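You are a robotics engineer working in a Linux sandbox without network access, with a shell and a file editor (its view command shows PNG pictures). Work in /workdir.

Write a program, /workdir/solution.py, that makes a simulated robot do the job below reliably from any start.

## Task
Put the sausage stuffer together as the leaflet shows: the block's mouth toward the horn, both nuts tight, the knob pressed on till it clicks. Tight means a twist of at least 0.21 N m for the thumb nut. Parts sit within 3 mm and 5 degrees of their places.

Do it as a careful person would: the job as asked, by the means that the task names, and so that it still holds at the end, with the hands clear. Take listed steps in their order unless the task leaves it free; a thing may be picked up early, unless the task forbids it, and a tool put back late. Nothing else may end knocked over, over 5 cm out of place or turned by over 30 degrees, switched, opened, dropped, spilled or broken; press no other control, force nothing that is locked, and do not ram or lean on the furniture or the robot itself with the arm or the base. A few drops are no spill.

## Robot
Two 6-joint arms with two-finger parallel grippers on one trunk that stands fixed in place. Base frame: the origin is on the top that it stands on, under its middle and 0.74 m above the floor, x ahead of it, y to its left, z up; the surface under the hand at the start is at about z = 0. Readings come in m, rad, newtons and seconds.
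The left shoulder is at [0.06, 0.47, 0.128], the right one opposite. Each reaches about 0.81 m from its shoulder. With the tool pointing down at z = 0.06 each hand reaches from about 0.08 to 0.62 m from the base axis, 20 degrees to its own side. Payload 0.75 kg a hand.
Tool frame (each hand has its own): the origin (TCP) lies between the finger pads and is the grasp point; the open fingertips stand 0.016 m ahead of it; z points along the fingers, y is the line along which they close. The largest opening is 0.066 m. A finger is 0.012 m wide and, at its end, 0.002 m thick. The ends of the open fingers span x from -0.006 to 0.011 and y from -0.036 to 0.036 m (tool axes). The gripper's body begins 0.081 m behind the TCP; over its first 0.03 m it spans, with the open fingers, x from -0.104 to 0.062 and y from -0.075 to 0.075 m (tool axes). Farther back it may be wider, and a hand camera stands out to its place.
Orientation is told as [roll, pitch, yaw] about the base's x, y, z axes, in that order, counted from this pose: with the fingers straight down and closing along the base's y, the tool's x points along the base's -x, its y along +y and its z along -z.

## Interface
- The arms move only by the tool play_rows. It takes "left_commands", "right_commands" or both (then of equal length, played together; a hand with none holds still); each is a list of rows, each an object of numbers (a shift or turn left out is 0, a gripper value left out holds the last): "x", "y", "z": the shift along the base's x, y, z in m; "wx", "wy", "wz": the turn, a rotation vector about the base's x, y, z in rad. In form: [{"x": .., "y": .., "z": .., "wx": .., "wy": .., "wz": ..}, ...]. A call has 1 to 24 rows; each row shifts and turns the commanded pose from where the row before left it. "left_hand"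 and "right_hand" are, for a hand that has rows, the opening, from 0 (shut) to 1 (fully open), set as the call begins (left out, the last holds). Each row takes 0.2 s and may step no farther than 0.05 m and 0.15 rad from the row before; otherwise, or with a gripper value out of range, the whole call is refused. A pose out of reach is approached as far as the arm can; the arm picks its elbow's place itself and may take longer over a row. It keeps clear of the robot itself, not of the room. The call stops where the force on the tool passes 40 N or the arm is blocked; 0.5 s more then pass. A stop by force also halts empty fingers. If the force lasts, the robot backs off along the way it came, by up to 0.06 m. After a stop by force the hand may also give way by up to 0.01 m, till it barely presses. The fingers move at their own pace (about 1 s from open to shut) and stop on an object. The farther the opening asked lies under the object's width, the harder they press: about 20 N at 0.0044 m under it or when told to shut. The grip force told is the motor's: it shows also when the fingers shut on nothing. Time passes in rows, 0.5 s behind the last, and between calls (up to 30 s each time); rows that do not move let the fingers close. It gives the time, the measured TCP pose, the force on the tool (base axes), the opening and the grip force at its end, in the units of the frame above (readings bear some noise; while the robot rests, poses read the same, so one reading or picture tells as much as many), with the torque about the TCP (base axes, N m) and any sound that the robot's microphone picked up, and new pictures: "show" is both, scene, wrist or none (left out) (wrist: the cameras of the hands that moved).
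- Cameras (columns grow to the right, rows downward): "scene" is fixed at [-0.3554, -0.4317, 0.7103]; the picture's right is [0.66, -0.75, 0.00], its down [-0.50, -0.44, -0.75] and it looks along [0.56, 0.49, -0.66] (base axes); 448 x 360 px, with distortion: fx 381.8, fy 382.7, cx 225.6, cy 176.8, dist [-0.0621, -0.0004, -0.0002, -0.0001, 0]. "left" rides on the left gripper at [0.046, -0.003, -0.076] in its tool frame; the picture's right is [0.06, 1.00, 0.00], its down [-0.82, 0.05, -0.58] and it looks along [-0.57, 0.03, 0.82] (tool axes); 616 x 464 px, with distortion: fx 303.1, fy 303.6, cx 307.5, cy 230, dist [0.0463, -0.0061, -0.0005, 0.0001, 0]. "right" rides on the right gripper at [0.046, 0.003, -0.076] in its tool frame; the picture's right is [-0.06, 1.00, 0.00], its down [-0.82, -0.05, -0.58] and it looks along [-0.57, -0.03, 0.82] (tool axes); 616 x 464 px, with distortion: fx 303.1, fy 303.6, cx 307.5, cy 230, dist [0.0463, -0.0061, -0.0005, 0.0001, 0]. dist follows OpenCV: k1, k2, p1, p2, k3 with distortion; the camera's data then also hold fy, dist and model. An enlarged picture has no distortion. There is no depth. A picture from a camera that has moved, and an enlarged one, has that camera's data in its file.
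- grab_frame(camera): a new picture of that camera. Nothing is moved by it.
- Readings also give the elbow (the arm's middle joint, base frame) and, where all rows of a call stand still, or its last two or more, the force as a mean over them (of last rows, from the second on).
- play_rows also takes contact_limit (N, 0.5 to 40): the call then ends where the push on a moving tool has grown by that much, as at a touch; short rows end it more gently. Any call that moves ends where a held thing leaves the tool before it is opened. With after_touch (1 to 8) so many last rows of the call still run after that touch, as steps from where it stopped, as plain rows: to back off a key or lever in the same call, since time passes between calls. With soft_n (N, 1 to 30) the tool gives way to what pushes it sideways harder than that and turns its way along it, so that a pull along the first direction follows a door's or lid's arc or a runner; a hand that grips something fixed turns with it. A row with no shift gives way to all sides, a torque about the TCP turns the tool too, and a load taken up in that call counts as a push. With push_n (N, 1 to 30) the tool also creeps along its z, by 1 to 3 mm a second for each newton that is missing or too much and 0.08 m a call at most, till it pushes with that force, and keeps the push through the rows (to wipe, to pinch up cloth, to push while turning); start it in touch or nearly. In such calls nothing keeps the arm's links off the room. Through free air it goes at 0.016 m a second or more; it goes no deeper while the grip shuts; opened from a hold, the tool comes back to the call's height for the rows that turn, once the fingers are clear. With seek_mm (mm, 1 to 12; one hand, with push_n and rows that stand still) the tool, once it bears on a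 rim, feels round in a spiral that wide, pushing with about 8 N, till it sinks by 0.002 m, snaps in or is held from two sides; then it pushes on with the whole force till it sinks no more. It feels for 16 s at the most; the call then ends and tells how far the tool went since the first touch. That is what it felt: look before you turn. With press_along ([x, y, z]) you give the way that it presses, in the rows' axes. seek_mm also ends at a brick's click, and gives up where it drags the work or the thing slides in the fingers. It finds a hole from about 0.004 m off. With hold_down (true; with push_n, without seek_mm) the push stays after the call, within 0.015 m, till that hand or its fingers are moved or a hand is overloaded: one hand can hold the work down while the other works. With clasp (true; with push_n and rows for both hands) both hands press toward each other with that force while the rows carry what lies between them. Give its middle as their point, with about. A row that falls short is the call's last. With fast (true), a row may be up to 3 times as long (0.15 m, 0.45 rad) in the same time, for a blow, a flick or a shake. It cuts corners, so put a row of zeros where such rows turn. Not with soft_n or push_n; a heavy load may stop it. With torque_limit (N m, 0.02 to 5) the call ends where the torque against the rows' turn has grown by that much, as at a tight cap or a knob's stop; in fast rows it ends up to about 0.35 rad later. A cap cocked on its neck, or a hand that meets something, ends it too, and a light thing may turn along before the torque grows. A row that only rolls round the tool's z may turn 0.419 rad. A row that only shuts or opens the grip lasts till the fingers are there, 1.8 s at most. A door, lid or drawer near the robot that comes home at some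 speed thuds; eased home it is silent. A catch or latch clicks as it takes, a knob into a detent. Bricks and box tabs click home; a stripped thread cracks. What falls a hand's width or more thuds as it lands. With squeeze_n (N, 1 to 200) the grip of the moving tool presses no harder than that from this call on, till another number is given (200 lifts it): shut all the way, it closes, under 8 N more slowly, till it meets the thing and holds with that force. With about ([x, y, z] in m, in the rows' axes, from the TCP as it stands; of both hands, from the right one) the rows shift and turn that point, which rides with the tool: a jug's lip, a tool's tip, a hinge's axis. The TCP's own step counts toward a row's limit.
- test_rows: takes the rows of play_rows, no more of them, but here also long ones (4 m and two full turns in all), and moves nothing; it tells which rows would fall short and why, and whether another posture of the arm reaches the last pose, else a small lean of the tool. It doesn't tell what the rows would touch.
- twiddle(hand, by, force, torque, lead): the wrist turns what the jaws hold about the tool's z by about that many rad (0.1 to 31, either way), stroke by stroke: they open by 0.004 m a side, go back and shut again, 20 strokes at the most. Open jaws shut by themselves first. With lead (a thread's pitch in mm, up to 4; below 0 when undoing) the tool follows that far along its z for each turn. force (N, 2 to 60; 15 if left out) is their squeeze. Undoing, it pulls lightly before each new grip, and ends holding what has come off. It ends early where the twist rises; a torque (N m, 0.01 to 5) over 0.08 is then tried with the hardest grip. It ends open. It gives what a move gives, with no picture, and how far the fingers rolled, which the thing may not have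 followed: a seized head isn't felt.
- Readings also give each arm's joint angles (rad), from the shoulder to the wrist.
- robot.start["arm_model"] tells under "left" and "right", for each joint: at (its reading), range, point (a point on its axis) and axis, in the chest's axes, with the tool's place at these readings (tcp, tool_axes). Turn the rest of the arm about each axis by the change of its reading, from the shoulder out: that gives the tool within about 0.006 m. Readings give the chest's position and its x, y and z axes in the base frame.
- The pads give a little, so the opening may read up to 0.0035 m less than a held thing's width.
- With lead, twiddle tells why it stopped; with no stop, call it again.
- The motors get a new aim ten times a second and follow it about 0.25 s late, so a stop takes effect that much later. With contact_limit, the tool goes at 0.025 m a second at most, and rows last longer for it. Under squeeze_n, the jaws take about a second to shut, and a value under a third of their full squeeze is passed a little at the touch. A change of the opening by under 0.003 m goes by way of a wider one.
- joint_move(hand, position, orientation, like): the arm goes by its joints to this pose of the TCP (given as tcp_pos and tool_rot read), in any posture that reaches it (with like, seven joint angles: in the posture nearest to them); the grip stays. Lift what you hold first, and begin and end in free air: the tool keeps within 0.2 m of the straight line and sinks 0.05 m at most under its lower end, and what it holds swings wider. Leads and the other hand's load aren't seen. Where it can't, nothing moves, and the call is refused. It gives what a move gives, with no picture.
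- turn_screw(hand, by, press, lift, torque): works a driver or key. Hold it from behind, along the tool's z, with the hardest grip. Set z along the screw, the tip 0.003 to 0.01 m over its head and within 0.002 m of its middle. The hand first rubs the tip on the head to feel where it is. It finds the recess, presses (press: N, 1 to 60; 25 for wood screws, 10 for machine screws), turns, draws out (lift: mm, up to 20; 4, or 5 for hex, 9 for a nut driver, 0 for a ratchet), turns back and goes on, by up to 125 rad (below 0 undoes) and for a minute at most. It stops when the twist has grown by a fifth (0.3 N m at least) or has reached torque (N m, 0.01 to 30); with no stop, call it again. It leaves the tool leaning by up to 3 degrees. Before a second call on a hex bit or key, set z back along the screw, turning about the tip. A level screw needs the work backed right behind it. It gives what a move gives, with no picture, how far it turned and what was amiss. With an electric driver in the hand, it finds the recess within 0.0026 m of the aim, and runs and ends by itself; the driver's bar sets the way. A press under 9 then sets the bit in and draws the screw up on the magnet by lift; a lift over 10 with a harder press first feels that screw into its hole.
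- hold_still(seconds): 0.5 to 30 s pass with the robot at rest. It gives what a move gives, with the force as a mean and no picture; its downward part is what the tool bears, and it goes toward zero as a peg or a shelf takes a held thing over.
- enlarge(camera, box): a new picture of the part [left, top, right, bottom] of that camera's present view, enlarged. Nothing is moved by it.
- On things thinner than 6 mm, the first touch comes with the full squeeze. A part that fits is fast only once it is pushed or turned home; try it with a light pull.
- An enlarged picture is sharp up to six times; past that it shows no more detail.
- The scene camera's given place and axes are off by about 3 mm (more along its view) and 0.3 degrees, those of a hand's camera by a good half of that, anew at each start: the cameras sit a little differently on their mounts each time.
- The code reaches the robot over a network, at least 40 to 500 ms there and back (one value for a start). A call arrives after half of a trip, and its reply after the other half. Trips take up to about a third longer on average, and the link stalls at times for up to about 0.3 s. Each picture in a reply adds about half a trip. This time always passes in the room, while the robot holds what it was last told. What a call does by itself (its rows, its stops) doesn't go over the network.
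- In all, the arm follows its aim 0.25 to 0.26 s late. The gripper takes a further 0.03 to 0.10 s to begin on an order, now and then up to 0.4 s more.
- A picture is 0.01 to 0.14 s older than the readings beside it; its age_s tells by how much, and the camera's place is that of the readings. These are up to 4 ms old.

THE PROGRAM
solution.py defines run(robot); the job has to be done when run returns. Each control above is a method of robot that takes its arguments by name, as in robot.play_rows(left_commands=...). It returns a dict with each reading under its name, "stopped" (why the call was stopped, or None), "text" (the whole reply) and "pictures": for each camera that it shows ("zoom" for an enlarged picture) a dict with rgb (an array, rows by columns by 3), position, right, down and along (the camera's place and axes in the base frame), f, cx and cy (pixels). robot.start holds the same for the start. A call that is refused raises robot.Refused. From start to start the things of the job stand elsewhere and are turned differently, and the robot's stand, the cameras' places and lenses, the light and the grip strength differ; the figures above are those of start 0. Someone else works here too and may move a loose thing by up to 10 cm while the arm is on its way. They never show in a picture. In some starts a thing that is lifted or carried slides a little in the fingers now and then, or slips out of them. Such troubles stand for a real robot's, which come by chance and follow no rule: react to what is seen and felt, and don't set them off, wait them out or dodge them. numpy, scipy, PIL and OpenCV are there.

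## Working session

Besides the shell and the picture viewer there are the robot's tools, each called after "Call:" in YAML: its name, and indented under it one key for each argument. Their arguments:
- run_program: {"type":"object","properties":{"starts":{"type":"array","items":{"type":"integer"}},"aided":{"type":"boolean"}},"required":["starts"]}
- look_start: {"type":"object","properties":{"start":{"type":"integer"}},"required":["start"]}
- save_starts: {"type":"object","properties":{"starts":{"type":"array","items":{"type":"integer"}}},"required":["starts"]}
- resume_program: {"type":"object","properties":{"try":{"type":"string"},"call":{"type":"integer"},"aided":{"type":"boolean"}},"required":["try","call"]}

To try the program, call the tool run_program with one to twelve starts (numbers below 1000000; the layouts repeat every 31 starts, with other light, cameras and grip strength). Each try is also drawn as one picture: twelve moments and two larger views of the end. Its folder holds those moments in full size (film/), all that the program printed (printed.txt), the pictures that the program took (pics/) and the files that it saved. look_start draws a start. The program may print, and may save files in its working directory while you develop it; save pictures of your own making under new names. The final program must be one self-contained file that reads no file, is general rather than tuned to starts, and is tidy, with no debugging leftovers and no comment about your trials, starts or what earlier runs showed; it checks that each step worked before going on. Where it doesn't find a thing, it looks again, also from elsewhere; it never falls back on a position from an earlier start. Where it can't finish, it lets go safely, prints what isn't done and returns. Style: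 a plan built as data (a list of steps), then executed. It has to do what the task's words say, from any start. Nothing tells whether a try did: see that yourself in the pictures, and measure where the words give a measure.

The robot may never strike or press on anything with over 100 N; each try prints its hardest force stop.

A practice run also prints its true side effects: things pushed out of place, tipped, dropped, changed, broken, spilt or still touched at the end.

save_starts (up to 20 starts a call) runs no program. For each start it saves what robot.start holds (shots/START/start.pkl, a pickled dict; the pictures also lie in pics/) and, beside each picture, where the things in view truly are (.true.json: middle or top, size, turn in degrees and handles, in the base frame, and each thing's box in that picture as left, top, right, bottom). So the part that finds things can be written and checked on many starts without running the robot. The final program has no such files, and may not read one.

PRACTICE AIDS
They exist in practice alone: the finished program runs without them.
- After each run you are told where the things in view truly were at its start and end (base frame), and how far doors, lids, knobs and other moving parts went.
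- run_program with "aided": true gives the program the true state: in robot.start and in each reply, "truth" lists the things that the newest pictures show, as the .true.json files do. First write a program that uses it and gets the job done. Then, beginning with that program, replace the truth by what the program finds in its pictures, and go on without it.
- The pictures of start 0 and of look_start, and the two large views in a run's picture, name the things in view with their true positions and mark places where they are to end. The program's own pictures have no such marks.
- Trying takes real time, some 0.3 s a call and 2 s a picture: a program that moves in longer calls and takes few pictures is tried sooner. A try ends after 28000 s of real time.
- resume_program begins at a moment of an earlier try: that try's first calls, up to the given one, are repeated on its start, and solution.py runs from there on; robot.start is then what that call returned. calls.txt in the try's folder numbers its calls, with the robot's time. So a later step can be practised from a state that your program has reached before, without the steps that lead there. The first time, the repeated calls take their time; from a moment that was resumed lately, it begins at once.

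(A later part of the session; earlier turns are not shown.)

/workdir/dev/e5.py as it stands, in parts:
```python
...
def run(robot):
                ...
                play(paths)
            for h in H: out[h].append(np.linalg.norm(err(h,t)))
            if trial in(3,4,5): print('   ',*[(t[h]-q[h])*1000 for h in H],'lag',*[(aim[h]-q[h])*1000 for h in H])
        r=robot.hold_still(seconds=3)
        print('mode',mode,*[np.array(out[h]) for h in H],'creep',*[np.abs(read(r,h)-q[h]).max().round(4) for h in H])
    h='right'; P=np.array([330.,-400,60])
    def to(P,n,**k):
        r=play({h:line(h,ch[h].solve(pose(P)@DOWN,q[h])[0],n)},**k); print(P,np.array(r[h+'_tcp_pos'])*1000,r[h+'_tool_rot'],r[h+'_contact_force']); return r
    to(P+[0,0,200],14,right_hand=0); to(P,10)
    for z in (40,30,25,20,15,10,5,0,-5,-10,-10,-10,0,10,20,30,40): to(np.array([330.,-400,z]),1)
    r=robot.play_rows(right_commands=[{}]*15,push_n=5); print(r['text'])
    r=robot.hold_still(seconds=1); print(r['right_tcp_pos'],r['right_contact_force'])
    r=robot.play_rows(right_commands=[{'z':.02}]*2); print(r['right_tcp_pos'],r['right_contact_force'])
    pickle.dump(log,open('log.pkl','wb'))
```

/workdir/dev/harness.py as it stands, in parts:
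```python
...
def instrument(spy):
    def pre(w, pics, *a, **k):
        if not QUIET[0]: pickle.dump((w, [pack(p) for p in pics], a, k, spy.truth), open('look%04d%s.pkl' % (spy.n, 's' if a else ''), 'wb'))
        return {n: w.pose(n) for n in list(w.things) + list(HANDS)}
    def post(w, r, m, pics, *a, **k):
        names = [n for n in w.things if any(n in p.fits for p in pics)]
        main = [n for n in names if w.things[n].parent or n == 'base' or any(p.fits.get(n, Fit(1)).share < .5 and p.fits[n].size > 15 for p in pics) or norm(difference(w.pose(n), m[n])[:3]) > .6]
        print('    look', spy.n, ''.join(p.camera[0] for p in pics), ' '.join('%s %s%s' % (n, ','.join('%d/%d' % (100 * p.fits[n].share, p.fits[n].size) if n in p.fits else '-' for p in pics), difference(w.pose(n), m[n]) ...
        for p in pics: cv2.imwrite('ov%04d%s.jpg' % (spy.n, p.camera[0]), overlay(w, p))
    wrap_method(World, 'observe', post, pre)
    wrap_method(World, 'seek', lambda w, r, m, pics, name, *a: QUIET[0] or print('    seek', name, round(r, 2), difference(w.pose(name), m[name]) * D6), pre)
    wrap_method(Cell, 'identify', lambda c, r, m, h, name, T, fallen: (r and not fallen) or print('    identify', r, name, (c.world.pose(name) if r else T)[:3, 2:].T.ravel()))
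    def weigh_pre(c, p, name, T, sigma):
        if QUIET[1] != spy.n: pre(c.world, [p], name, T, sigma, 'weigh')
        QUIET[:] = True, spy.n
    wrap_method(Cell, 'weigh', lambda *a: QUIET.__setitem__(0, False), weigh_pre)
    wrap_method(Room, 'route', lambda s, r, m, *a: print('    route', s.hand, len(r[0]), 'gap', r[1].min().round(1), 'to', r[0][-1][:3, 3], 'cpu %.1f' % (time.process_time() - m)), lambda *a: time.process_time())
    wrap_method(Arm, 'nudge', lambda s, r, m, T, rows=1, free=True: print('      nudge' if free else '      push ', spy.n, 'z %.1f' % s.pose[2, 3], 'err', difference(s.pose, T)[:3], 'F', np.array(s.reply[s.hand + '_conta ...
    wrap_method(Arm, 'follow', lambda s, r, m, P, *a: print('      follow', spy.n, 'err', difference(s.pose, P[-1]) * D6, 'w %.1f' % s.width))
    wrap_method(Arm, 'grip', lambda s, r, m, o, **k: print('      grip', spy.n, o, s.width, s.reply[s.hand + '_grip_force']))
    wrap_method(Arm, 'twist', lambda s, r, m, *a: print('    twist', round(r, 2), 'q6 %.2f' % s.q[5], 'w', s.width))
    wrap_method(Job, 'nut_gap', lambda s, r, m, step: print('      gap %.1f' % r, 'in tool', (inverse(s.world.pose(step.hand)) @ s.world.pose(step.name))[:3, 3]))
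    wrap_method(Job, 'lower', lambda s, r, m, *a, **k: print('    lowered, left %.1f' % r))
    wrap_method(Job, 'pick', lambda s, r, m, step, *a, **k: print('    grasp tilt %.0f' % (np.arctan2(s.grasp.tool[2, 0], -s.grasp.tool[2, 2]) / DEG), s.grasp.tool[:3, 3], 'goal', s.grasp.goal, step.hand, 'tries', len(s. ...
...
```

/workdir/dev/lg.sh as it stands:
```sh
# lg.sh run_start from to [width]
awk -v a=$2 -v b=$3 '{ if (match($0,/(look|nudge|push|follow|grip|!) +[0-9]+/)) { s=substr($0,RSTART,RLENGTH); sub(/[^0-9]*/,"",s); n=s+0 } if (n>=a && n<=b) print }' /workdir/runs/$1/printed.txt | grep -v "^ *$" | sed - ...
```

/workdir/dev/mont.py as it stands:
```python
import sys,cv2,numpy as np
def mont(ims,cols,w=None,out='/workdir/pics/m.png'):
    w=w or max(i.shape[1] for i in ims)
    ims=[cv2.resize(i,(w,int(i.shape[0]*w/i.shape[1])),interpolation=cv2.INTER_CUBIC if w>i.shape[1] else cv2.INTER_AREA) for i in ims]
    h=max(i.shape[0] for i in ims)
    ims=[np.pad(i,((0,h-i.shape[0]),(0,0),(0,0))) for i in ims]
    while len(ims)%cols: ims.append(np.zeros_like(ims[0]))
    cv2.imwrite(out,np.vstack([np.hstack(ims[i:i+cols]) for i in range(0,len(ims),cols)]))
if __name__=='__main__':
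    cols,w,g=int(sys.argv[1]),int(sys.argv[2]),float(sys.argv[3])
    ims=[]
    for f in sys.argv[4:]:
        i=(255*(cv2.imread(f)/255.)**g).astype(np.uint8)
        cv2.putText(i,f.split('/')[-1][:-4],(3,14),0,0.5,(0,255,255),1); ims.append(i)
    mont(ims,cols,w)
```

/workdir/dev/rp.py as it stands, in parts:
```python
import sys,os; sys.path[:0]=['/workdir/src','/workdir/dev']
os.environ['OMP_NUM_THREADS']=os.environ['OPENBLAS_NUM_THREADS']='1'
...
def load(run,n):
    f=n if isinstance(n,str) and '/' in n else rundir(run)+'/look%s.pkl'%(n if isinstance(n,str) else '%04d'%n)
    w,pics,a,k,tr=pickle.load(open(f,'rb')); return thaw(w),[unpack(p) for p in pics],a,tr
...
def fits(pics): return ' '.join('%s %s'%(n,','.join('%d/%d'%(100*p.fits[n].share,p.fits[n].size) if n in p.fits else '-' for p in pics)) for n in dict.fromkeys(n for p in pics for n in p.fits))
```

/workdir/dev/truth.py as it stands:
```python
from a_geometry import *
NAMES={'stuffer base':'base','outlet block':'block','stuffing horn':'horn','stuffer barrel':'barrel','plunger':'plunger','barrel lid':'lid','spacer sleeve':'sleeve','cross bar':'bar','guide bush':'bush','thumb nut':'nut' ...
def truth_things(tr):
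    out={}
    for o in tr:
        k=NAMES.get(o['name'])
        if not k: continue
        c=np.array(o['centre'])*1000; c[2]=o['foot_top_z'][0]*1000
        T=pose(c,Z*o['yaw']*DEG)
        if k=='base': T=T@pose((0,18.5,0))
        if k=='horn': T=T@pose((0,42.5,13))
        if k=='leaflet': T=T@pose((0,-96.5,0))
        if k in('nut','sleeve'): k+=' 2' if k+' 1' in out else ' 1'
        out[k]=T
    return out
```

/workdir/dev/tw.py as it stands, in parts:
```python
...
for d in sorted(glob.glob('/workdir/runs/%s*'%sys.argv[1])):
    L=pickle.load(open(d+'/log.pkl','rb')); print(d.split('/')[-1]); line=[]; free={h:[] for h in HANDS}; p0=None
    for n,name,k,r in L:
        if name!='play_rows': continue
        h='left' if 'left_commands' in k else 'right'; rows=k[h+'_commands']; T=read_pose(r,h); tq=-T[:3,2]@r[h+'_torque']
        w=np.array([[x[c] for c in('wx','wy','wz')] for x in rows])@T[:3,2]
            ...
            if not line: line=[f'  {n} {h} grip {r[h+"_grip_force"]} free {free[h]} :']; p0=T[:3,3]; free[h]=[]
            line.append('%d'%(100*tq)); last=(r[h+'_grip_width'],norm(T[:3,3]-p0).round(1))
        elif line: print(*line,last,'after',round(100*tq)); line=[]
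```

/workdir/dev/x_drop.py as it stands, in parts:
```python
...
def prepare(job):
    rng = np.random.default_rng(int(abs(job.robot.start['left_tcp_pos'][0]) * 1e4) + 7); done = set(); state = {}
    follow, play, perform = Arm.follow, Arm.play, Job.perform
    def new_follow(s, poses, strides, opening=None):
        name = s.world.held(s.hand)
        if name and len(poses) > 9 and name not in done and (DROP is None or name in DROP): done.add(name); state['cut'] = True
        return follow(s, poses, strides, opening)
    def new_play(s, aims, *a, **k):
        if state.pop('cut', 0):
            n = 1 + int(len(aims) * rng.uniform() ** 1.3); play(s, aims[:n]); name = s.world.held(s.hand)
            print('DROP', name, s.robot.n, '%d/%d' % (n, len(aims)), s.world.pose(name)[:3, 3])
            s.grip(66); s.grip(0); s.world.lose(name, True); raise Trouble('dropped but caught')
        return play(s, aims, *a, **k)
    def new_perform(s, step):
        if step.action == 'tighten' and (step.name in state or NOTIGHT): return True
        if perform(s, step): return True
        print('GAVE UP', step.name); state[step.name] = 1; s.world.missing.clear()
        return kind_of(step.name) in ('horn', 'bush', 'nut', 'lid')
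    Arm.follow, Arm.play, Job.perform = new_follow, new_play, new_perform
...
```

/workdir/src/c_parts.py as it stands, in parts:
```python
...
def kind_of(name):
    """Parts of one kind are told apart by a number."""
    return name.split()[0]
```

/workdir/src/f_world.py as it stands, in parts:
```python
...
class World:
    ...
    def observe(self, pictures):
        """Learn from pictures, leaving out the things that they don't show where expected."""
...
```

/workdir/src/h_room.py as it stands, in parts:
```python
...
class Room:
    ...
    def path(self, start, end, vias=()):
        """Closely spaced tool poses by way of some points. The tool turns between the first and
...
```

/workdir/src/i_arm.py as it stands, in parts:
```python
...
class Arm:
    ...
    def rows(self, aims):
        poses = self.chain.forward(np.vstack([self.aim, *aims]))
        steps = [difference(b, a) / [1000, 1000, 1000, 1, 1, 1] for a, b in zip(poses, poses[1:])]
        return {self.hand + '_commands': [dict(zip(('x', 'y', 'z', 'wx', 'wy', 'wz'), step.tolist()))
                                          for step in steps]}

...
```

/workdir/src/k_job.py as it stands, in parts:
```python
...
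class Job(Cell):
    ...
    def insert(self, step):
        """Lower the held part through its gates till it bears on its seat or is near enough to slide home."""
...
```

```bash
cd /workdir; bash dev/lg.sh 023_start16 220 290 150 | grep -v -E "^(nudge|push)"; rm -f pics/m.png; ls runs/023_start7/film runs/023_start7 | grep -E "ov01[5-6]|png" | tr '\n' ' '
```

```text
follow 220 err [-0.3 -0.8 -1.2 0.2 0.2 -0.1] w 3.2
seek barrel 0.81 [-1.5 0.6 0.3 -0.2 0.2 0.0]
look 221 l base 99/10 barrel 78/308
grasp tilt 0 [20.9 30.2 97.0] goal 0 left tries 1
look 222 s base 84/367 block 85/71 horn 0/15
route left 58 gap 6.4 to [232.3 53.3 165.6]
! 223 play_rows ['stopped in row 9 (left hand): the held thing left the tool; the commanded pose is now the measured one'] 
fit barrel: the barrel has slipped out of the fingers
grip 225 15 15.0 0.0
look 226 s base 84/367 plunger 10/107 block 85/71 horn 2/15
seek barrel 0.14 [0.0 0.0 0.0 0.0 0.0 0.0]
look 229 lrs base 83/26,65/363,91/403 plunger 25/207,28/99,- block -,-,92/25 barrel 33/4,17/452,8/386
seek barrel 0.12 [0.0 0.0 0.0 0.0 0.0 0.0]
look 232 lrs base 79/26,65/357,90/384 plunger 25/208,33/102,- block -,-,90/28 barrel 28/3,12/452,9/388
route left 27 gap -19.2 to [304.3 211.1 259.0]
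follow 233 err [-0.1 2.2 -0.0 0.0 -0.2 0.2] w 65.8
look 235 l base 81/35 plunger 11/161 horn 18/20
route left 32 gap 22.0 to [180.6 356.1 252.5]
follow 237 err [1.2 -0.2 1.4 0.1 -0.3 0.1] w 65.8
look 238 l plunger 20/155 horn 57/21[0.1 0.4 -1.1 0.4 0.0 -0.0]
identify True barrel [-0.1 -1.0 0.0 232.4 357.3 50.5]
look 239 s base 72/115 plunger 29/67 block 88/22
route right 2 gap 19.1 to [71.5 -66.6 270.0]
follow 240 err [0.8 -0.3 0.1 -0.0 -0.0 -0.3] w 66.1
look 241 r base 56/224 lid 19/102 block 55/51 barrel 38/77
route left 29 gap 1.4 to [259.5 264.0 100.7]
follow 242 err [-0.1 -1.3 1.0 -0.2 -0.1 -0.2] w 24.5
seek barrel 0.9 [2.7 -1.0 -0.6 1.3 -0.1 -1.4]
look 244 l base 82/107 block 65/24
follow 245 err [0.5 0.3 0.7 -0.4 -0.1 0.2] w 24.1
seek barrel 0.43 [-1.8 -0.4 0.5 0.0 -0.0 0.6]
look 246 l base 89/64 block 91/13 barrel 36/57
fit barrel: the barrel is no longer where it was
grip 248 24.5 24.5 0.0
look 249 s base 83/367 plunger 9/107 block 85/73
seek barrel 0.17 [0.0 0.0 0.0 0.0 0.0 0.0]
look 252 lrs base 86/61,69/365,91/403 plunger -,25/103,- block 93/10,-,90/25 barrel 13/12,17/454,8/386
seek barrel 0.11 [0.0 0.0 0.0 0.0 0.0 0.0]
look 255 lrs base 90/65,69/355,90/384 plunger -,28/106,- block 91/13,-,93/28 barrel -,12/456,9/388
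route left 57 gap -164.9 to [296.3 285.3 259.0]
follow 257 err [-0.1 0.8 0.1 0.0 -0.4 -0.1] w 65.8
look 258 l plunger 13/109 horn 17/24
route left 28 gap 22.0 to [166.6 370.2 252.5]
follow 260 err [1.0 0.5 0.7 0.1 -0.3 0.1] w 65.8
look 261 l plunger 18/124
identify True barrel [-0.5 -0.8 -0.0 240.2 364.7 51.1]
look 262 s base 73/115 plunger 29/67 block 88/23
route right 2 gap 20.5 to [71.6 -66.6 270.0]
follow 263 err [0.4 0.0 2.6 0.7 0.2 0.0] w 66.1
look 264 r base 59/220 lid 18/100 block 72/48 barrel 46/99
route left 53 gap 17.9 to [136.8 273.0 70.6]
follow 265 err [-0.3 1.7 1.5 -0.3 -0.1 -0.1] w 24.1
seek barrel 0.73 [-2.4 -3.4 -0.8 1.3 -0.9 0.6]
look 267 l plunger 35/24 lid 33/108
follow 268 err [-0.1 -0.8 -0.6 -0.0 0.2 -0.1] w 24.1
seek barrel 0.86 [0.9 0.0 -0.3 -0.0 0.0 -0.4]
look 269 l lid 28/80
grip 271 0 3.5 33.4
follow 272 err [-0.4 0.7 -1.5 0.3 0.4 -0.1] w 3.5
seek barrel 0.89 [2.8 -4.7 -3.2 -1.4 1.0 -3.1]
look 273 l lid 6/18 barrel 92/209
grasp tilt 20 [36.6 -6.2 95.4] goal 0 left tries 3
look 274 s base 79/182 plunger 6/31 block 99/32
route left 73 gap 6.8 to [223.5 67.7 164.2]
follow 276 err [-1.1 -0.8 3.4 -0.2 -0.4 -0.0] w 3.5
seek barrel 0.8 [0.7 2.4 -1.4 1.7 -0.2 0.1]
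look 279 lrs base 70/158,60/385,86/430 plunger 8/65,27/95,- block 98/7,58/63,73/66[-0.8 0.5 0.1 -0.0 0.0 0.1] barrel 89/206,52/253,70/245
lowered, left 0.9
lowered, left 4.8
grip 287 15 15.4 0.1
follow 288 err [0.2 0.5 1.2 -0.3 -0.1 -0.2] w 15.4
seek barrel 0.81 [-0.8 0.5 0.4 0.6 0.1 -0.0]
film.png ov0153s.jpg ov0156l.jpg ov0156r.jpg ov0156s.jpg ov0159l.jpg ov0159r.jpg ov0159s.jpg ov0161l.jpg ov0164l.jpg ov0165s.jpg ov0167r.jpg 00_0s.png 01_27s.png 02_52s.png 03_82s.png 04_106s.png 05_138s.png 06_184s.png 07_229s.png 08_279s.png 09_341s.png 10_379s.png 11_425s.png 
```

```bash
cd /workdir; cat src/g_search.py; sed -n 1,203p src/c_parts.py
```

```text
from f_world import *
# ---------------------------------------------------------------------------------------------
# Finding things whose place is unknown
# ---------------------------------------------------------------------------------------------


class Look(NamedTuple):
    """For a kind of thing: the height of its frame as laid out, its paint, points on top that show
    the paint, and by how many degrees about x it may be tipped where it lies after a fall."""
    height: float
    paint: str
    spots: list
    falls: tuple = (0, 90)


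LOOKS = dict(
    base=Look(0, 'red', [(x, y, 16) for x in (-75, -40, 40, 75) for y in (-28, 42)] + [(0, -55, 16), (0, -70, 16)]),
    block=Look(BOARD, 'white', [(x, y, 34) for x in (-18, 0, 18) for y in (-18, 18)]),
    horn=Look(27, 'steel', [(x, y, 7) for x in (-4, 4) for y in (-3, -22, -42, -62, -82)], (4, -90)),
    barrel=Look(BOARD, 'steel', circle(22, 99)),
    plunger=Look(BOARD, 'white', circle(26, 20), (0, 100)),
    lid=Look(BOARD, 'black', circle(30, 10) + circle(11, 25, 4), (0, 180)),
    sleeve=Look(BOARD, 'black', circle(6.5, 60, 4) + [(0, 0, z) for z in (10, 25, 40)]),
    bar=Look(18, 'red', [(x, y, 12) for x in (-72, -45, -20, 20, 45, 72) for y in (-10, 10)]),
    bush=Look(BOARD, 'brass', circle(11, 22), (0, 90, 180)),
    nut=Look(BOARD, 'black', circle(11, 18)),
    knob=Look(BOARD, 'brown', circle(15, 37) + [(0, 0, 41)], (0, 80, 180)),
    leaflet=Look(0, 'white', [(x, .5 * s, .866 * s) for x in (-203, 203) for s in (20, 150, 280)]
                 + [(x, 3, 5) for x in (-100, 0, 100)]))


def lowest(shape, T):
    return apply(T, shape.skin)[..., 2].min(-1)


def rests(kind, fallen):
    """The poses in which a kind of thing may rest over the origin, but for a turn about z."""
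    tipped = [turned(X, angle * DEG) for angle in LOOKS[kind].falls]
    if fallen:
        return [lifted(T, BOARD / 2 - lowest(SHAPES[kind], T)) for T in tipped]
    return [pose(LOOKS[kind].height * Z)]


def lookalikes(kind, T, fallen):
    """The poses that give about the same outline as T."""
    shape = SHAPES[kind]
    if kind == 'block':
        turns = Rotation.create_group('O' if fallen else 'C4').as_rotvec()
    elif kind == 'horn':
        turns = [0 * Z, np.pi * Z]
    else:
        turns = [0 * X, np.pi * X][:1 + (fallen and kind not in ('sleeve', 'bar', 'plunger'))]
    return T @ pose(shape.middle, turns) @ pose(-shape.middle)


def paint_map(picture, paint):
    """How much each pixel looks like a paint, 0 to 1, judged against the wood around it."""
    log = np.log(cv2.GaussianBlur(picture.rgb, (0, 0), 1.2) + 4)
    bright, red, yellow = log[..., 0], log[..., 0] - log[..., 1], log[..., 1] - log[..., 2]
    lit = bright > np.median(bright) - .2
    sure = lit & (yellow > np.percentile(yellow[lit], 60))
    bright, red, yellow = (a - np.median(a[sure]) for a in (bright, red, yellow))
    wood = np.float32((bright > -.5) & (np.abs(red - .7 * yellow) < .17) & (np.abs(red + yellow) < .45))
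    around = functools.partial(cv2.blur, ksize=(91, 91))
    bright, red, yellow = (a - around(a * wood) / (around(wood) + .02) for a in (bright, red, yellow))
    margins = dict(red=[(red - .7 * yellow - .2) / .1],
                   white=[(-red - yellow - .2) / .1, (bright + .35) / .1],
                   steel=[(-red - yellow - .15) / .1],
                   black=[(-bright - .3) / .15, (-red - yellow - .05) / .1],
                   brass=[(yellow - .1) / .1],
                   brown=[(-bright - .05) / .1, (red + .12) / .06, (.5 - red + yellow) / .1])[paint]
    return np.clip(.5 + .5 * np.min(margins, axis=0), 0, 1)


def free_view(world, picture):
    """Which pixels the robot itself does not hide."""
    C, step = world.camera(picture.camera), 4
    col, row = np.meshgrid(*(np.arange(step / 2, size, step) for size in picture.size))
    flat = (np.c_[col.ravel(), row.ravel()] - picture.centre) / picture.focal
    flat /= 1 + picture.bend[0] * dot(flat, flat)[:, None]
    far = apply(C, 1500 * np.c_[flat, np.ones(len(flat))])
    hidden = np.zeros(len(far), bool)
    for _, shape, T in world.screens(picture.camera):
        hidden |= shape.hides(apply(inverse(T), C[:3, 3]), apply(inverse(T), far), -1.5)
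    return cv2.resize(hidden.reshape(col.shape).astype(np.uint8), tuple(picture.size)) == 0


def candidates(world, picture, kind, rest, centre, extent, count=5):
    """The best-matching poses of a kind of thing resting within extent of centre, with scores."""
    shape, (_, paint, spots, _) = SHAPES[kind], LOOKS[kind]
    turning = shape.period if abs(rest[2, 2]) > .99 else 2 * np.pi
    if rest[2, 2] < .9:
        spots = spots + .4 * (shape.skin.mean(0) - spots)
    C = world.camera(picture.camera)
    to_camera, free, painted = inverse(C), free_view(world, picture), paint_map(picture, paint)
    middle = apply(rest, shape.samples[:, :3]).mean(0) * [1, 1, 0]
    rest = pose(-middle) @ rest
    radius = np.linalg.norm(apply(rest, shape.samples[:, :3])[:, :2], axis=1).max()
    pixel_size = np.linalg.norm(C[:3, 3] - [*centre[:2], 40]) / picture.focal[0]

    def at(place):
        return pose((place[0], place[1], 0), place[2] * Z) @ rest

    def lookup(image, pixels):
        col, row = np.moveaxis(np.clip(pixels + .5, 0, picture.size - 1).astype(int), -1, 0)
        return image[row, col] * picture.inside(pixels)

    def share(points, shifts):
        pixels = picture.project(apply(to_camera, points + shifts[:, None]))
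        shown = lookup(free, pixels)
        return (lookup(painted, pixels) * shown).sum(1) / np.maximum(shown.sum(1), .7 * len(points))

    def colour(place, shifts):
        around = np.add(circle(radius + 12, BOARD, 12), [*place[:2], 0])
        return share(apply(at(place), spots), shifts) * (1 - .8 * share(around, shifts) ** 2)

    def scores(place, shifts, blur, samples):
        body = [(kind, shape, at(place))]
        seen = world.outline(picture, body, body, clip=False).thinned(samples)
        pixels = picture.project(apply(to_camera, seen.point + shifts[:, None]))
        shown = lookup(free, pixels)
        edges = (picture.agreement(pixels, seen.normal, seen.tone, blur) * shown).sum(1)
        edges /= np.maximum(shown.sum(1), .7 * shown.shape[1])
        return (.2 + .8 * edges) * (.2 + .8 * colour(place, shifts))

    def grid(step, half):
        x, y = np.meshgrid(*[np.arange(-half, half + 1) * step] * 2)
        return np.c_[x.ravel(), y.ravel(), np.zeros(x.size)]

    def distinct(scored):
        picked = []
        for score, place in sorted(scored, key=lambda item: -item[0]):
            if len(picked) < count and all(norm((place - other)[:2]) > 3 * step
                                           or abs(wrap(place[2] - other[2], turning or 1)) > .6
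                                           for _, other in picked):
                picked.append((score, place))
        return picked

    blur = float(np.clip(round(radius / pixel_size / 12), 2, 8))
    step = 1.3 * blur * pixel_size
    turn_step = 1.5 * step / radius
    tile, found = grid(step, 10), []
    for yaw in np.arange(0, turning or 1e-9, turn_step):
        for corner in grid(21 * step, int(extent / (21 * step) + .5)):
            place = np.r_[centre[:2], yaw] + corner
            shifts = tile[colour(place, tile) > .45]
            if len(shifts):
                score = scores(place, shifts, blur, 60)
                found += [(score[i], place + shifts[i]) for i in np.argsort(-score)[:12]]
    results = []
    for _, place in distinct(found):
        for fine, sharp in ((.5, blur), (.25, max(1., blur / 2)), (.12, max(1., blur / 4))):
            shifts = grid(fine * step, 3)
            turns = np.arange(-2, 3) * fine * turn_step if turning else [0]
            score = np.array([scores(place + turn * Z, shifts, sharp, 150) for turn in turns])
            i, j = np.unravel_index(score.argmax(), score.shape)
            place = place + turns[i] * Z + shifts[j]
        results.append((float(score.max()), place))
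    return [(score, at(place)) for score, place in distinct(results)]
from b_shape import *
# ---------------------------------------------------------------------------------------------
# The kit and the robot. The base's frame lies under its pocket, x along the posts, horn to -y
# ---------------------------------------------------------------------------------------------

BOARD = 10.
POST = 64.
POST_TOP = 197.8
HIGH = POST_TOP + 10
ROD_TOP = 175.
AXIS = (0, 0)


def base_shape():
    shape = Shape(2 * np.pi)
    fillet = 3.5
    corners = [(73, 43, 12, 0, 1), (-73, 43, 12, 1, 2), (-73, -28, 12, 2, 3), (-32, -46, -6, 1, 0),
               (-16, -82, 10, 2, 3), (16, -82, 10, 3, 4), (32, -46, -6, 2, 1), (73, -28, 12, 3, 4)]
    for z, up in ((16 - fillet, 1), (fillet + .6, -1)):
        for (x, y, radius, begin, end), following in zip(corners, corners[1:] + corners[:1]):
            arc = np.array([begin, end]) * np.pi / 2
            shape.ring((x, y), abs(radius - fillet), z, (0, up), (np.sign(radius), 0), RED, arc,
                       rounding=fillet)
            out = np.sign(radius) * np.array([np.cos(arc[1]), np.sin(arc[1]), 0])
            shape.line([x, y, z] + (radius - fillet) * out,
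                       [*following[:2], z] + (following[2] - fillet) * out, up * Z, out, RED,
                       rounding=fillet)
    shape.bodies += [box((-81, 81), (-36, 51), (0, 15)), box((-23, 23), (-89, 0), (0, 15))]
    for side in (-1, 1):
        at = (side * POST, 0)
        shape.flanks(at, (9, 35), (9, 109), ANY)
        shape.ring(at, 9, 109, (0, 1), (1, 0), ANY, crease=True)
        shape.bodies.append(Cylinder(at, 9, 16, 109))
        shape.pin(4, 109, POST_TOP, 1.3, at)
        for front, back, half in ((-37, -29, 18), (-86, -78, 16.5)):
            x = side * half
            shape.line((x, front, 16), (x, front, 43), -Y, side * X, ANY)
            shape.line((x, back, 16), (x, back, 43), Y, side * X, ANY)
            shape.line((x, front, 43), (x, back, 43), Z, side * X, ANY, crease=True)
            shape.bodies.append(box((x, x - 7 * side), (front, back), (16, 43)))
    return shape


def block_shape():
    shape = Shape(2 * np.pi)
    shape.brick((-23, 23), (-23, 23), (0, 33.7), WHITE, rounding=2)
    shape.bodies = [box((-22.2, 22.2), (-22.2, 22.2), (1, 33)), Cylinder(AXIS, 12, 33, 41)]
    shape.hole(8.9, 41.8)
    mouth = Shape()
    mouth.ring(AXIS, 9.4, 0, (0, 1), (-.01, 1), LIGHT, crease=True)
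    shape.include(mouth, pose((0, -23, 18), X * np.pi / 2))
    return shape


def horn_shape():
    """The frame lies in the middle of the flange's face; the tube points to -y."""
    upright = Shape()
    upright.drum(13.4, 0, 4.1, ANY, crease=True)
    profile = [(9.5, 4.1), (9.5, 20), (8, 45), (8, 85)]
    for start, end in zip(profile, profile[1:]):
        upright.flanks(AXIS, start, end, ANY)
    upright.ring(AXIS, 8, 85, (0, 1), (1, 0), ANY, crease=True)
    shape = Shape(2 * np.pi)
    shape.spindle = Y
    shape.include(upright, turned(X, np.pi / 2))
    for piece in ([(13.4, 0), (13.4, 4.1)], profile[:3], profile[2:]):
        shape.bodies.append(Hull([(radius * np.cos(angle), -y, radius * np.sin(angle))
                                  for radius, y in piece for angle in np.arange(12) * 30 * DEG]))
    return shape


def barrel_shape():
    shape = Shape()
    shape.drum(38.15, .5, 99.4, ANY, bore=35.6, crease=True)
    shape.hole(35.1, 98.6, ANY)
    shape.hole(14.95, 3.5, ANY)
    shape.hole(14.95, .5, ANY, up=-1)
    shape.bodies.append(Cylinder(AXIS, 37, .5, 3.5, bore=15))
    return shape


def plunger_shape():
    shape = Shape()
    shape.drum(34.25, 1, 19.8, WHITE)
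    for z, way in ((7.4, .01), (12.3, -.01)):
        shape.ring(AXIS, 34.25, z, (1, 0), (1, way), ANY, crease=True)
    shape.pin(6, 19.8, ROD_TOP, 1.8)
    return shape


def lid_shape():
    shape = Shape()
    shape.drum(38.3, 5.8, 9.5, DARK, bore=6.5)
    shape.drum(15.6, 9.5, 25.4, ANY, bore=6.5, foot=False, crease=True)
    shape.drum(34, .5, 5.8, ANY, bore=6.5)
    shape.hole(6.85, 25.4)
    shape.hole(6.85, .5, up=-1)
    return shape


def sleeve_shape():
    shape = Shape()
    shape.drum(8.85, .3, 60.5, DARK)
    shape.hole(4.55, 60.5)
    shape.hole(4.55, .3, up=-1)
    return shape


def bar_shape():
    shape = Shape(np.pi)
    shape.brick((-79.8, 79.8), (-16.8, 16.8), (.3, 11.9), RED)
    for x, radius in ((-POST, 4.9), (0, 10.65), (POST, 4.9)):
        shape.hole(radius, 11.9, ANY, (x, 0))
    return shape


def bush_shape():
    shape = Shape()
    shape.drum(14.9, 11, 21.9, ANY, crease=True)
    shape.drum(9.9, .5, 11, ANY, crease=True)
    shape.hole(6.6, 21.9, ANY)
    shape.hole(6.6, .5, ANY, up=-1)
    return shape


def nut_shape():
    shape = Shape()
    shape.drum(15.7, 5, 17.7, DARK)
    shape.drum(8, .3, 5, ANY, crease=True)
    shape.hole(4.5, 17.7)
    shape.hole(4.5, .3, up=-1)
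    return shape


def knob_shape():
    shape = Shape()
    shape.flanks(AXIS, (16, 1), (16, 17), ANY)
    shape.flanks(AXIS, (21.85, 22.5), (21.85, 32), ANY)
    shape.ring(AXIS, 16, .5, (0, -1), (1, 0), ANY)
    shape.ring(AXIS, 21.85, 22.5, (.7, -1), (1, 0), ANY)
    shape.ring(AXIS, 17.85, 32, (.8, 1), (1, 0), ANY, rounding=4)
    shape.ring(AXIS, 12, 41.3, (0, 1), (1, 1), ANY)
    shape.hole(6.5, .5, ANY, up=-1)
    shape.bodies += [Cylinder(AXIS, 16, .5, 38), Cylinder(AXIS, 21.6, 22.5, 32), Cylinder(AXIS, 12, 38, 41.3)]
    return shape


def leaflet_shape():
    sheet, slope = Shape(), turned(X, -30 * DEG)
    sheet.brick((-210, 210), (0, 2), (0, 305), WHITE)
    shape = Shape(2 * np.pi)
    shape.include(sheet, slope)
    shape.bodies.append(Hull([*apply(slope, sheet.bodies[0].corners), (-210, 300, 0), (210, 300, 0)]))
    return shape


def trunk_shape():
    shape = Shape()
    shape.bodies = [Cylinder(AXIS, 46, 0, 45), Cylinder(AXIS, 38, 45, 85),
                    Hull([(x + 24 * np.cos(angle), 24 * np.sin(angle), z)
                          for x, z in ((3, 60), (-170, 620)) for angle in np.arange(8) * 45 * DEG])]
    shape.bodies += [Cylinder((60, y), radius, 0, top)
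                     for y in (-470, 470) for radius, top in ((112, 15), (64, 125), (50, 150))]
    return shape


def finger_shape(side):
    """One finger in tool axes, with the inner face of its tip at y = 0."""
    shape, flip = Shape(), np.array([1, side, 1])
    shape.line(flip * (-2, .17, 14), flip * (-23.13, 5.95, -45), -side * Y, -X, DARK)
    shape.line(flip * (-1, -.13, 16), flip * (6, -.13, 16), -side * Y, Z, DARK)
    shape.line(flip * (8.73, 4.3, 14), flip * (16.36, 18.19, -22), unit(X + .25 * Z), side * Y, DARK)
    sections = (((-2, 8), (0, 3), 16), ((-14, 17), (3.7, 18), -22), ((-23, 24), (5.5, 24), -46),
                ((-23, 24), (5.5, 25), -70))
    shape.bodies = [Hull([flip * (x, y, z) for xs, ys, z in sections for x in xs for y in ys]),
                    Hull([flip * (21 + 9.5 * np.cos(angle), y, 9.5 * np.sin(angle) - 40)
                          for y in (5, 24) for angle in np.arange(8) * 45 * DEG])]
    return shape


def palm_shape():
    """Rail, motor, wrist, bracket and camera of a gripper, in tool axes."""
    shape = Shape(grain=11)
    shape.bodies = [box((-17, 21), (-75, 75), (-98, -68)), box((-31, 35), (-30, 30), (-100, -90)),
                    box((-28, 28), (-22, 22), (-150, -98)), box((-30, 30), (-30, 30), (-225, -150)),
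                    box((-104, -58), (-24, 24), (-148, -100)), box((-60, -28), (-15, 15), (-142, -118)),
                    box((20, 62), (-10, 10), (-93, -72))]
    return shape


SHAPES = dict(base=base_shape(), block=block_shape(), horn=horn_shape(), barrel=barrel_shape(),
              plunger=plunger_shape(), lid=lid_shape(), sleeve=sleeve_shape(), bar=bar_shape(),
              bush=bush_shape(), nut=nut_shape(), knob=knob_shape(), leaflet=leaflet_shape())
TRUNK, PALM = trunk_shape(), palm_shape()
FINGERS = {side: finger_shape(side) for side in (-1, 1)}
LIMB, LIMB_RADIUS, TABLE = Shape(), 32, Shape()
LIMB.bodies.append(Cylinder(AXIS, LIMB_RADIUS, -10, 310))
TABLE.bodies.append(box((-1000, 1000), (-1000, 1000), (-1000, 0)))


def kind_of(name):
    """Parts of one kind are told apart by a number."""
    return name.split()[0]
```

```bash
cd /workdir; cat > /tmp/a.py <<'E'
import sys; sys.path.insert(0,'/workdir/dev')
from rp import *
for d in sorted(glob.glob('/workdir/runs/*')):
    try: L=pickle.load(open(d+'/log.pkl','rb'))
    except Exception: continue
    try:
      for i,(n,name,k,r) in enumerate(L):
        if 'left the tool' in str(r.get('stopped')) or 'left the tool' in r.get('text',''):
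            h='left' if 'left_commands' in k else 'right'
            j=max(j for j in range(i) if L[j][2].get(h+'_hand')==0); ng=sum(1 for x in L[:i] if x[2].get('left_hand')==0 or x[2].get('right_hand')==0)
            print(d[14:],n,h,'grip no',ng,'w',L[j][3][h+'_grip_width'],'F',L[j][3][h+'_grip_force'],'t',L[j][3]['time'],'dt %.1f'%(r['time']-L[j][3]['time']),'moved',1000*(np.array(r[h+'_tcp_pos'])-L[j][3][h+'_tcp_pos']),r['text'][:18].replace('\n',' '),len(k[h+'_commands']), r.get('heard'))
    except Exception as e: print(d,'err',e)
E
python3 /tmp/a.py; for d in runs/0{14,15,16,17,18,19,20,21,22,23}_*; do echo -n "$(basename $d):$(grep -c 'grasp tilt' $d/printed.txt) "; done
```

```text
/workdir/runs/003_start0 err 'NoneType' object has no attribute 'get'
/workdir/runs/004_start10 err 'NoneType' object has no attribute 'get'
/workdir/runs/004_start6 err 'NoneType' object has no attribute 'get'
/workdir/runs/005_start0 err 'NoneType' object has no attribute 'get'
/workdir/runs/006_start6 err 'NoneType' object has no attribute 'get'
/workdir/runs/006_start9 err 'NoneType' object has no attribute 'get'
011_start1 44 left grip no 1 w 0.0454 F 20.9 t 78.9 dt 8.3 moved [44.5 -123.5 203.8] time: 87.2 left_tc 20 None
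018_start8 301 left grip no 5 w 0.0307 F 28.4 t 476.4 dt 5.5 moved [1.0 -2.9 26.0] time: 481.9 left_t 16 None
020_start1 194 left grip no 5 w 0.0288 F 21.3 t 258.4 dt 2.4 moved [0.3 0.1 24.2] time: 260.8 left_t 1 None
020_start9 316 right grip no 8 w 0.0334 F 26.9 t 427.5 dt 6.0 moved [55.9 81.8 156.8] time: 433.5 left_t 15 None
022_start3 320 right grip no 9 w 0.0289 F 33.0 t 553.6 dt 3.0 moved [0.8 0.2 23.7] time: 556.6 left_t 1 None
023_start16 223 left grip no 6 w 0.0032 F 33.1 t 457.9 dt 10.1 moved [46.0 -89.4 98.0] time: 468.0 left_t 17 None
014_start5:0 015_start5:0 016_start5:1 017_start5:2 018_start1:7 018_start10:12 018_start11:4 018_start12:12 018_start13:12 018_start14:10 018_start15:12 018_start2:12 018_start6:12 018_start7:12 018_start8:13 018_start9:12 019_start11:0 020_start1:12 020_start11:12 020_start14:12 020_start8:12 020_start9:13 021_start16:1 021_start3:1 021_start4:5 022_start16:7 022_start17:12 022_start18:12 022_start19:12 022_start3:12 022_start4:12 023_start16:6 023_start4:7 023_start7:4 
```

```bash
cd /workdir; cat > /tmp/a.py <<'E'
import sys; sys.path.insert(0,'/workdir/dev')
from rp import *
import collections
S=collections.defaultdict(list); Hh=collections.defaultdict(list)
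for d in sorted(glob.glob('/workdir/runs/%s*'%sys.argv[1])):
    for f in sorted(glob.glob(d+'/look????.pkl')):
        n=int(f[-8:-4])
        if n<45: continue
        raw=pickle.load(open(f,'rb'))
        if len(raw[1])!=1 or not raw[1][0]['bend'][0]: continue
        w,p,a,tr=load('',f); w.observe(p)
        for name,fit in p[0].fits.items():
            if name in w.things and name!='base' and not w.things[name].parent:
                if p[0].camera=='scene':
                    if fit.size>10: S[kind_of(name)].append((round(100*fit.share),round(fit.size)))
                elif fit.size>50: Hh[kind_of(name)].append((round(100*fit.share),round(fit.size)))
for T in (S,Hh):
    for k,v in T.items(): v.sort(); print(k,len(v),'med',v[len(v)//2],'low',v[:8])
    print()
E
python3 /tmp/a.py 022 > /tmp/o1 & python3 /tmp/a.py 020 > /tmp/o2; wait; cat /tmp/o1 /tmp/o2
```

```text
sleeve 60 med (80, 13) low [(7, 12), (10, 15), (73, 15), (74, 13), (74, 15), (74, 15), (74, 15), (75, 13)]
nut 70 med (91, 13) low [(44, 10), (73, 11), (74, 11), (78, 10), (78, 10), (78, 11), (79, 10), (79, 10)]
barrel 11 med (49, 54) low [(34, 29), (39, 43), (40, 70), (41, 11), (49, 19), (49, 54), (53, 20), (53, 37)]
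plunger 18 med (59, 59) low [(50, 10), (53, 58), (55, 58), (55, 59), (56, 59), (57, 60), (57, 67), (58, 67)]
lid 24 med (85, 37) low [(64, 31), (64, 31), (67, 31), (74, 32), (82, 31), (82, 31), (82, 35), (82, 37)]
knob 51 med (81, 20) low [(61, 14), (61, 14), (64, 14), (64, 14), (65, 14), (65, 14), (66, 14), (66, 14)]
bar 41 med (82, 16) low [(23, 11), (64, 17), (74, 17), (74, 33), (75, 16), (75, 20), (75, 33), (75, 35)]
bush 38 med (80, 20) low [(13, 14), (63, 15), (65, 15), (65, 15), (66, 15), (66, 16), (68, 15), (70, 14)]
horn 3 med (31, 35) low [(27, 32), (31, 35), (38, 29)]

plunger 37 med (79, 94) low [(18, 105), (40, 89), (69, 86), (70, 73), (70, 82), (70, 91), (71, 109), (71, 113)]
block 12 med (92, 129) low [(82, 148), (84, 199), (85, 142), (85, 150), (88, 129), (89, 151), (92, 129), (95, 170)]
horn 13 med (84, 140) low [(61, 134), (62, 165), (69, 62), (80, 138), (81, 139), (82, 141), (84, 140), (86, 133)]
bar 50 med (90, 105) low [(3, 55), (32, 103), (52, 200), (54, 120), (66, 120), (67, 66), (67, 117), (68, 103)]
barrel 17 med (78, 333) low [(19, 50), (21, 55), (50, 63), (63, 61), (65, 60), (76, 328), (77, 334), (78, 332)]
lid 17 med (87, 196) low [(20, 101), (30, 93), (44, 92), (78, 53), (79, 50), (85, 203), (85, 210), (86, 217)]
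nut 70 med (77, 66) low [(4, 85), (5, 67), (5, 100), (12, 70), (14, 71), (14, 73), (16, 50), (16, 62)]
sleeve 27 med (93, 127) low [(1, 52), (59, 56), (65, 56), (76, 62), (77, 62), (77, 86), (79, 79), (80, 85)]
knob 12 med (85, 107) low [(44, 59), (83, 100), (83, 133), (83, 140), (84, 108), (85, 106), (85, 107), (85, 139)]
bush 18 med (87, 133) low [(78, 145), (79, 146), (80, 145), (80, 147), (81, 149), (84, 101), (87, 105), (87, 105)]

nut 101 med (91, 13) low [(70, 14), (83, 12), (86, 12), (86, 12), (86, 12), (86, 12), (86, 12), (86, 13)]
knob 49 med (87, 16) low [(77, 13), (79, 12), (79, 13), (79, 14), (80, 15), (81, 17), (81, 18), (82, 18)]
bush 23 med (83, 19) low [(69, 20), (71, 20), (71, 20), (72, 20), (73, 20), (74, 20), (74, 20), (77, 20)]
sleeve 51 med (83, 15) low [(68, 15), (74, 15), (74, 15), (74, 15), (75, 15), (75, 15), (76, 15), (76, 15)]
barrel 12 med (48, 50) low [(42, 11), (44, 45), (45, 34), (45, 57), (46, 49), (47, 29), (48, 50), (50, 31)]
horn 7 med (29, 27) low [(23, 31), (26, 28), (26, 31), (29, 27), (34, 28), (35, 28), (42, 33)]
bar 39 med (93, 59) low [(17, 47), (90, 59), (91, 48), (91, 48), (91, 48), (91, 59), (92, 48), (92, 48)]
plunger 16 med (60, 51) low [(33, 18), (48, 29), (48, 35), (52, 51), (53, 50), (57, 51), (60, 51), (60, 51)]
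lid 18 med (85, 36) low [(83, 33), (83, 36), (84, 17), (84, 17), (84, 33), (84, 36), (85, 17), (85, 17)]
block 1 med (75, 27) low [(75, 27)]

block 10 med (95, 165) low [(84, 146), (85, 148), (88, 156), (90, 130), (94, 198), (95, 165), (97, 165), (98, 140)]
plunger 38 med (80, 178) low [(51, 90), (53, 90), (55, 86), (63, 107), (64, 87), (66, 81), (68, 81), (68, 124)]
bar 46 med (93, 82) low [(64, 131), (70, 70), (72, 82), (76, 71), (77, 82), (80, 52), (82, 69), (82, 122)]
nut 68 med (77, 92) low [(54, 61), (58, 53), (62, 68), (65, 64), (69, 71), (69, 73), (69, 75), (70, 60)]
horn 15 med (79, 139) low [(60, 65), (65, 57), (67, 65), (76, 59), (77, 137), (78, 60), (78, 137), (79, 139)]
barrel 14 med (81, 318) low [(45, 60), (45, 63), (48, 60), (61, 62), (76, 318), (78, 335), (78, 337), (81, 318)]
lid 13 med (88, 202) low [(79, 51), (85, 203), (85, 204), (86, 228), (86, 242), (87, 223), (88, 202), (88, 218)]
sleeve 20 med (94, 94) low [(65, 56), (70, 55), (71, 57), (78, 66), (83, 66), (85, 66), (91, 116), (92, 70)]
bush 15 med (86, 142) low [(78, 141), (80, 55), (82, 59), (82, 63), (84, 67), (86, 69), (86, 110), (86, 142)]
knob 11 med (85, 101) low [(76, 142), (77, 142), (80, 104), (81, 101), (82, 100), (85, 101), (85, 139), (86, 104)]
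```

```bash
cd /workdir; grep -n -E "look [0-9]+ [lrs] .*(plunger|barrel|lid|nut .|bar|sleeve .|bush|base) [0-3]?[0-9]/([5-9][0-9]|[0-9]{3})" runs/022_*/printed.txt | cut -c10-200 | head -30
```

```text
start16/printed.txt:53:    look 43 r base 25/223 block 7/52 barrel 32/51 plunger 22/104 lid 17/100
start16/printed.txt:98:    look 77 l base 23/226 block 88/28
start16/printed.txt:143:    look 112 r base 19/224 block 28/43 barrel 18/50 plunger 17/105 lid 20/100 horn 18/17
start16/printed.txt:270:    look 214 r sleeve 1 95/74 sleeve 2 0/32 bar 3/54 nut 1 5/67 nut 2 8/24
start16/printed.txt:273:    look 216 r sleeve 2 1/51 bar 3/29 bush 7/24 nut 1 5/100
start16/printed.txt:278:    look 220 r sleeve 1 97/69 bar 4/32 nut 1 4/84
start16/printed.txt:312:    look 249 r base 86/47 sleeve 2 79/78[0.9 0.8 0.2 0.0 -0.1 -0.0] nut 1 15/61 nut 2 16/50 knob 43/58
start16/printed.txt:315:    look 251 r base 90/31 bar 32/103 nut 1 14/71 nut 2 13/72 knob 17/23
start18/printed.txt:53:    look 43 r base 66/230[0.8 -0.2 -0.0 -0.0 -0.0 0.0] block 28/44 plunger 42/108 lid 28/92
start18/printed.txt:143:    look 113 r base 78/222 block 90/47 lid 29/92 horn 59/14
start19/printed.txt:53:    look 43 r base 36/231 block 20/26 barrel 18/55 plunger 38/89 lid 34/42
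start19/printed.txt:104:    look 83 r base 70/30 horn 86/132[0.2 0.8 0.4 0.1 0.0 -0.0] nut 1 24/53
start19/printed.txt:145:    look 116 r base 38/211 block 24/46 barrel 21/55 plunger 39/88 lid 33/45 horn 8/25
start19/printed.txt:287:    look 232 r sleeve 2 21/25 bar 45/42 nut 1 17/59 nut 2 26/43
start19/printed.txt:290:    look 234 r nut 1 12/70
start4/printed.txt:53:    look 44 r base 80/226[1.0 0.0 0.1 -0.0 -0.0 0.0] block 83/70[0.7 -0.1 -0.1 -0.0 -0.0 0.1] barrel 65/37 plunger 76/93[0.8 0.0 -0.0 -0.0 -0.0 -0.0] lid 27/90 sleeve 2 
```

```bash
cd /workdir; rm -f pics/m.png; python3 dev/mont.py 2 616 1 runs/022_start16/ov0043r.jpg runs/022_start16/ov0214r.jpg runs/022_start19/ov0043r.jpg runs/022_start19/ov0232r.jpg; bash dev/lg.sh 022_start16 1 44 190 | grep -E "^look" | tail -22; bash dev/lg.sh 022_start16 212 236 190 | grep -E "^(look|seek)"
```

```text
look 16 s base 87/367
look 17 r base 84/278
look 19 s base 84/367
look 20 r base 84/283[-0.6 -0.3 0.0 -0.0 0.0 -0.0]
look 22 s base 86/366
look 23 r base 81/293[-0.8 0.2 -0.0 -0.0 0.0 -0.0]
look 26 l base 91/101[-0.7 -0.3 0.0 -0.0 0.0 0.0]
look 27 l 
look 28 l 
look 29 l base 76/89
look 30 l 
look 32 r base 40/79[-1.3 0.1 0.0 0.0 0.0 -0.1]
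look 33 r 
look 34 r 
look 35 r 
look 36 r horn 82/169
look 37 r 
look 38 r 
look 39 r nut 1 48/26
look 40 r 
look 41 s base 72/115 block 85/27[0.3 0.7 0.1 0.0 -0.0 -0.1] barrel 55/76[0.5 0.5 0.1 0.0 -0.0 -0.0] lid 91/42[0.3 0.9 -0.1 0.0 0.0 0.0] sleeve 1 72/13[-0.8 -0.8 0.0 -0.0 0.0 -0.0] sleeve 2 
look 43 r base 25/223 block 7/52 barrel 32/51 plunger 22/104 lid 17/100
seek sleeve 1 0.9 [-3.5 -5.7 -0.1 0.0 -0.0 -0.0]
look 214 r sleeve 1 95/74 sleeve 2 0/32 bar 3/54 nut 1 5/67 nut 2 8/24
seek sleeve 1 0.98 [-0.5 -0.1 -0.1 0.0 0.0 0.0]
look 216 r sleeve 2 1/51 bar 3/29 bush 7/24 nut 1 5/100
seek sleeve 1 0.99 [-0.4 0.9 -0.4 0.2 -1.0 -0.0]
look 220 r sleeve 1 97/69 bar 4/32 nut 1 4/84
look 221 s base 82/333 block 81/10 barrel 73/85 plunger 78/39 lid 79/64 horn 78/49 sleeve 1 10/26
seek sleeve 1 0.62 [0.7 2.3 -1.2 1.1 -0.2 -0.0]
look 225 rls base 82/156,80/42,67/70 barrel 49/44,-,- plunger 59/10,84/92,87/73[0.6 -0.4 -0.0 0.1 0.1 -0.1] lid 39/1,31/9,75/88 horn 41/41,-,- sleeve 1 50/64,75/93,80/67[0.5 -0.0 -0.3 -0.5 0
```

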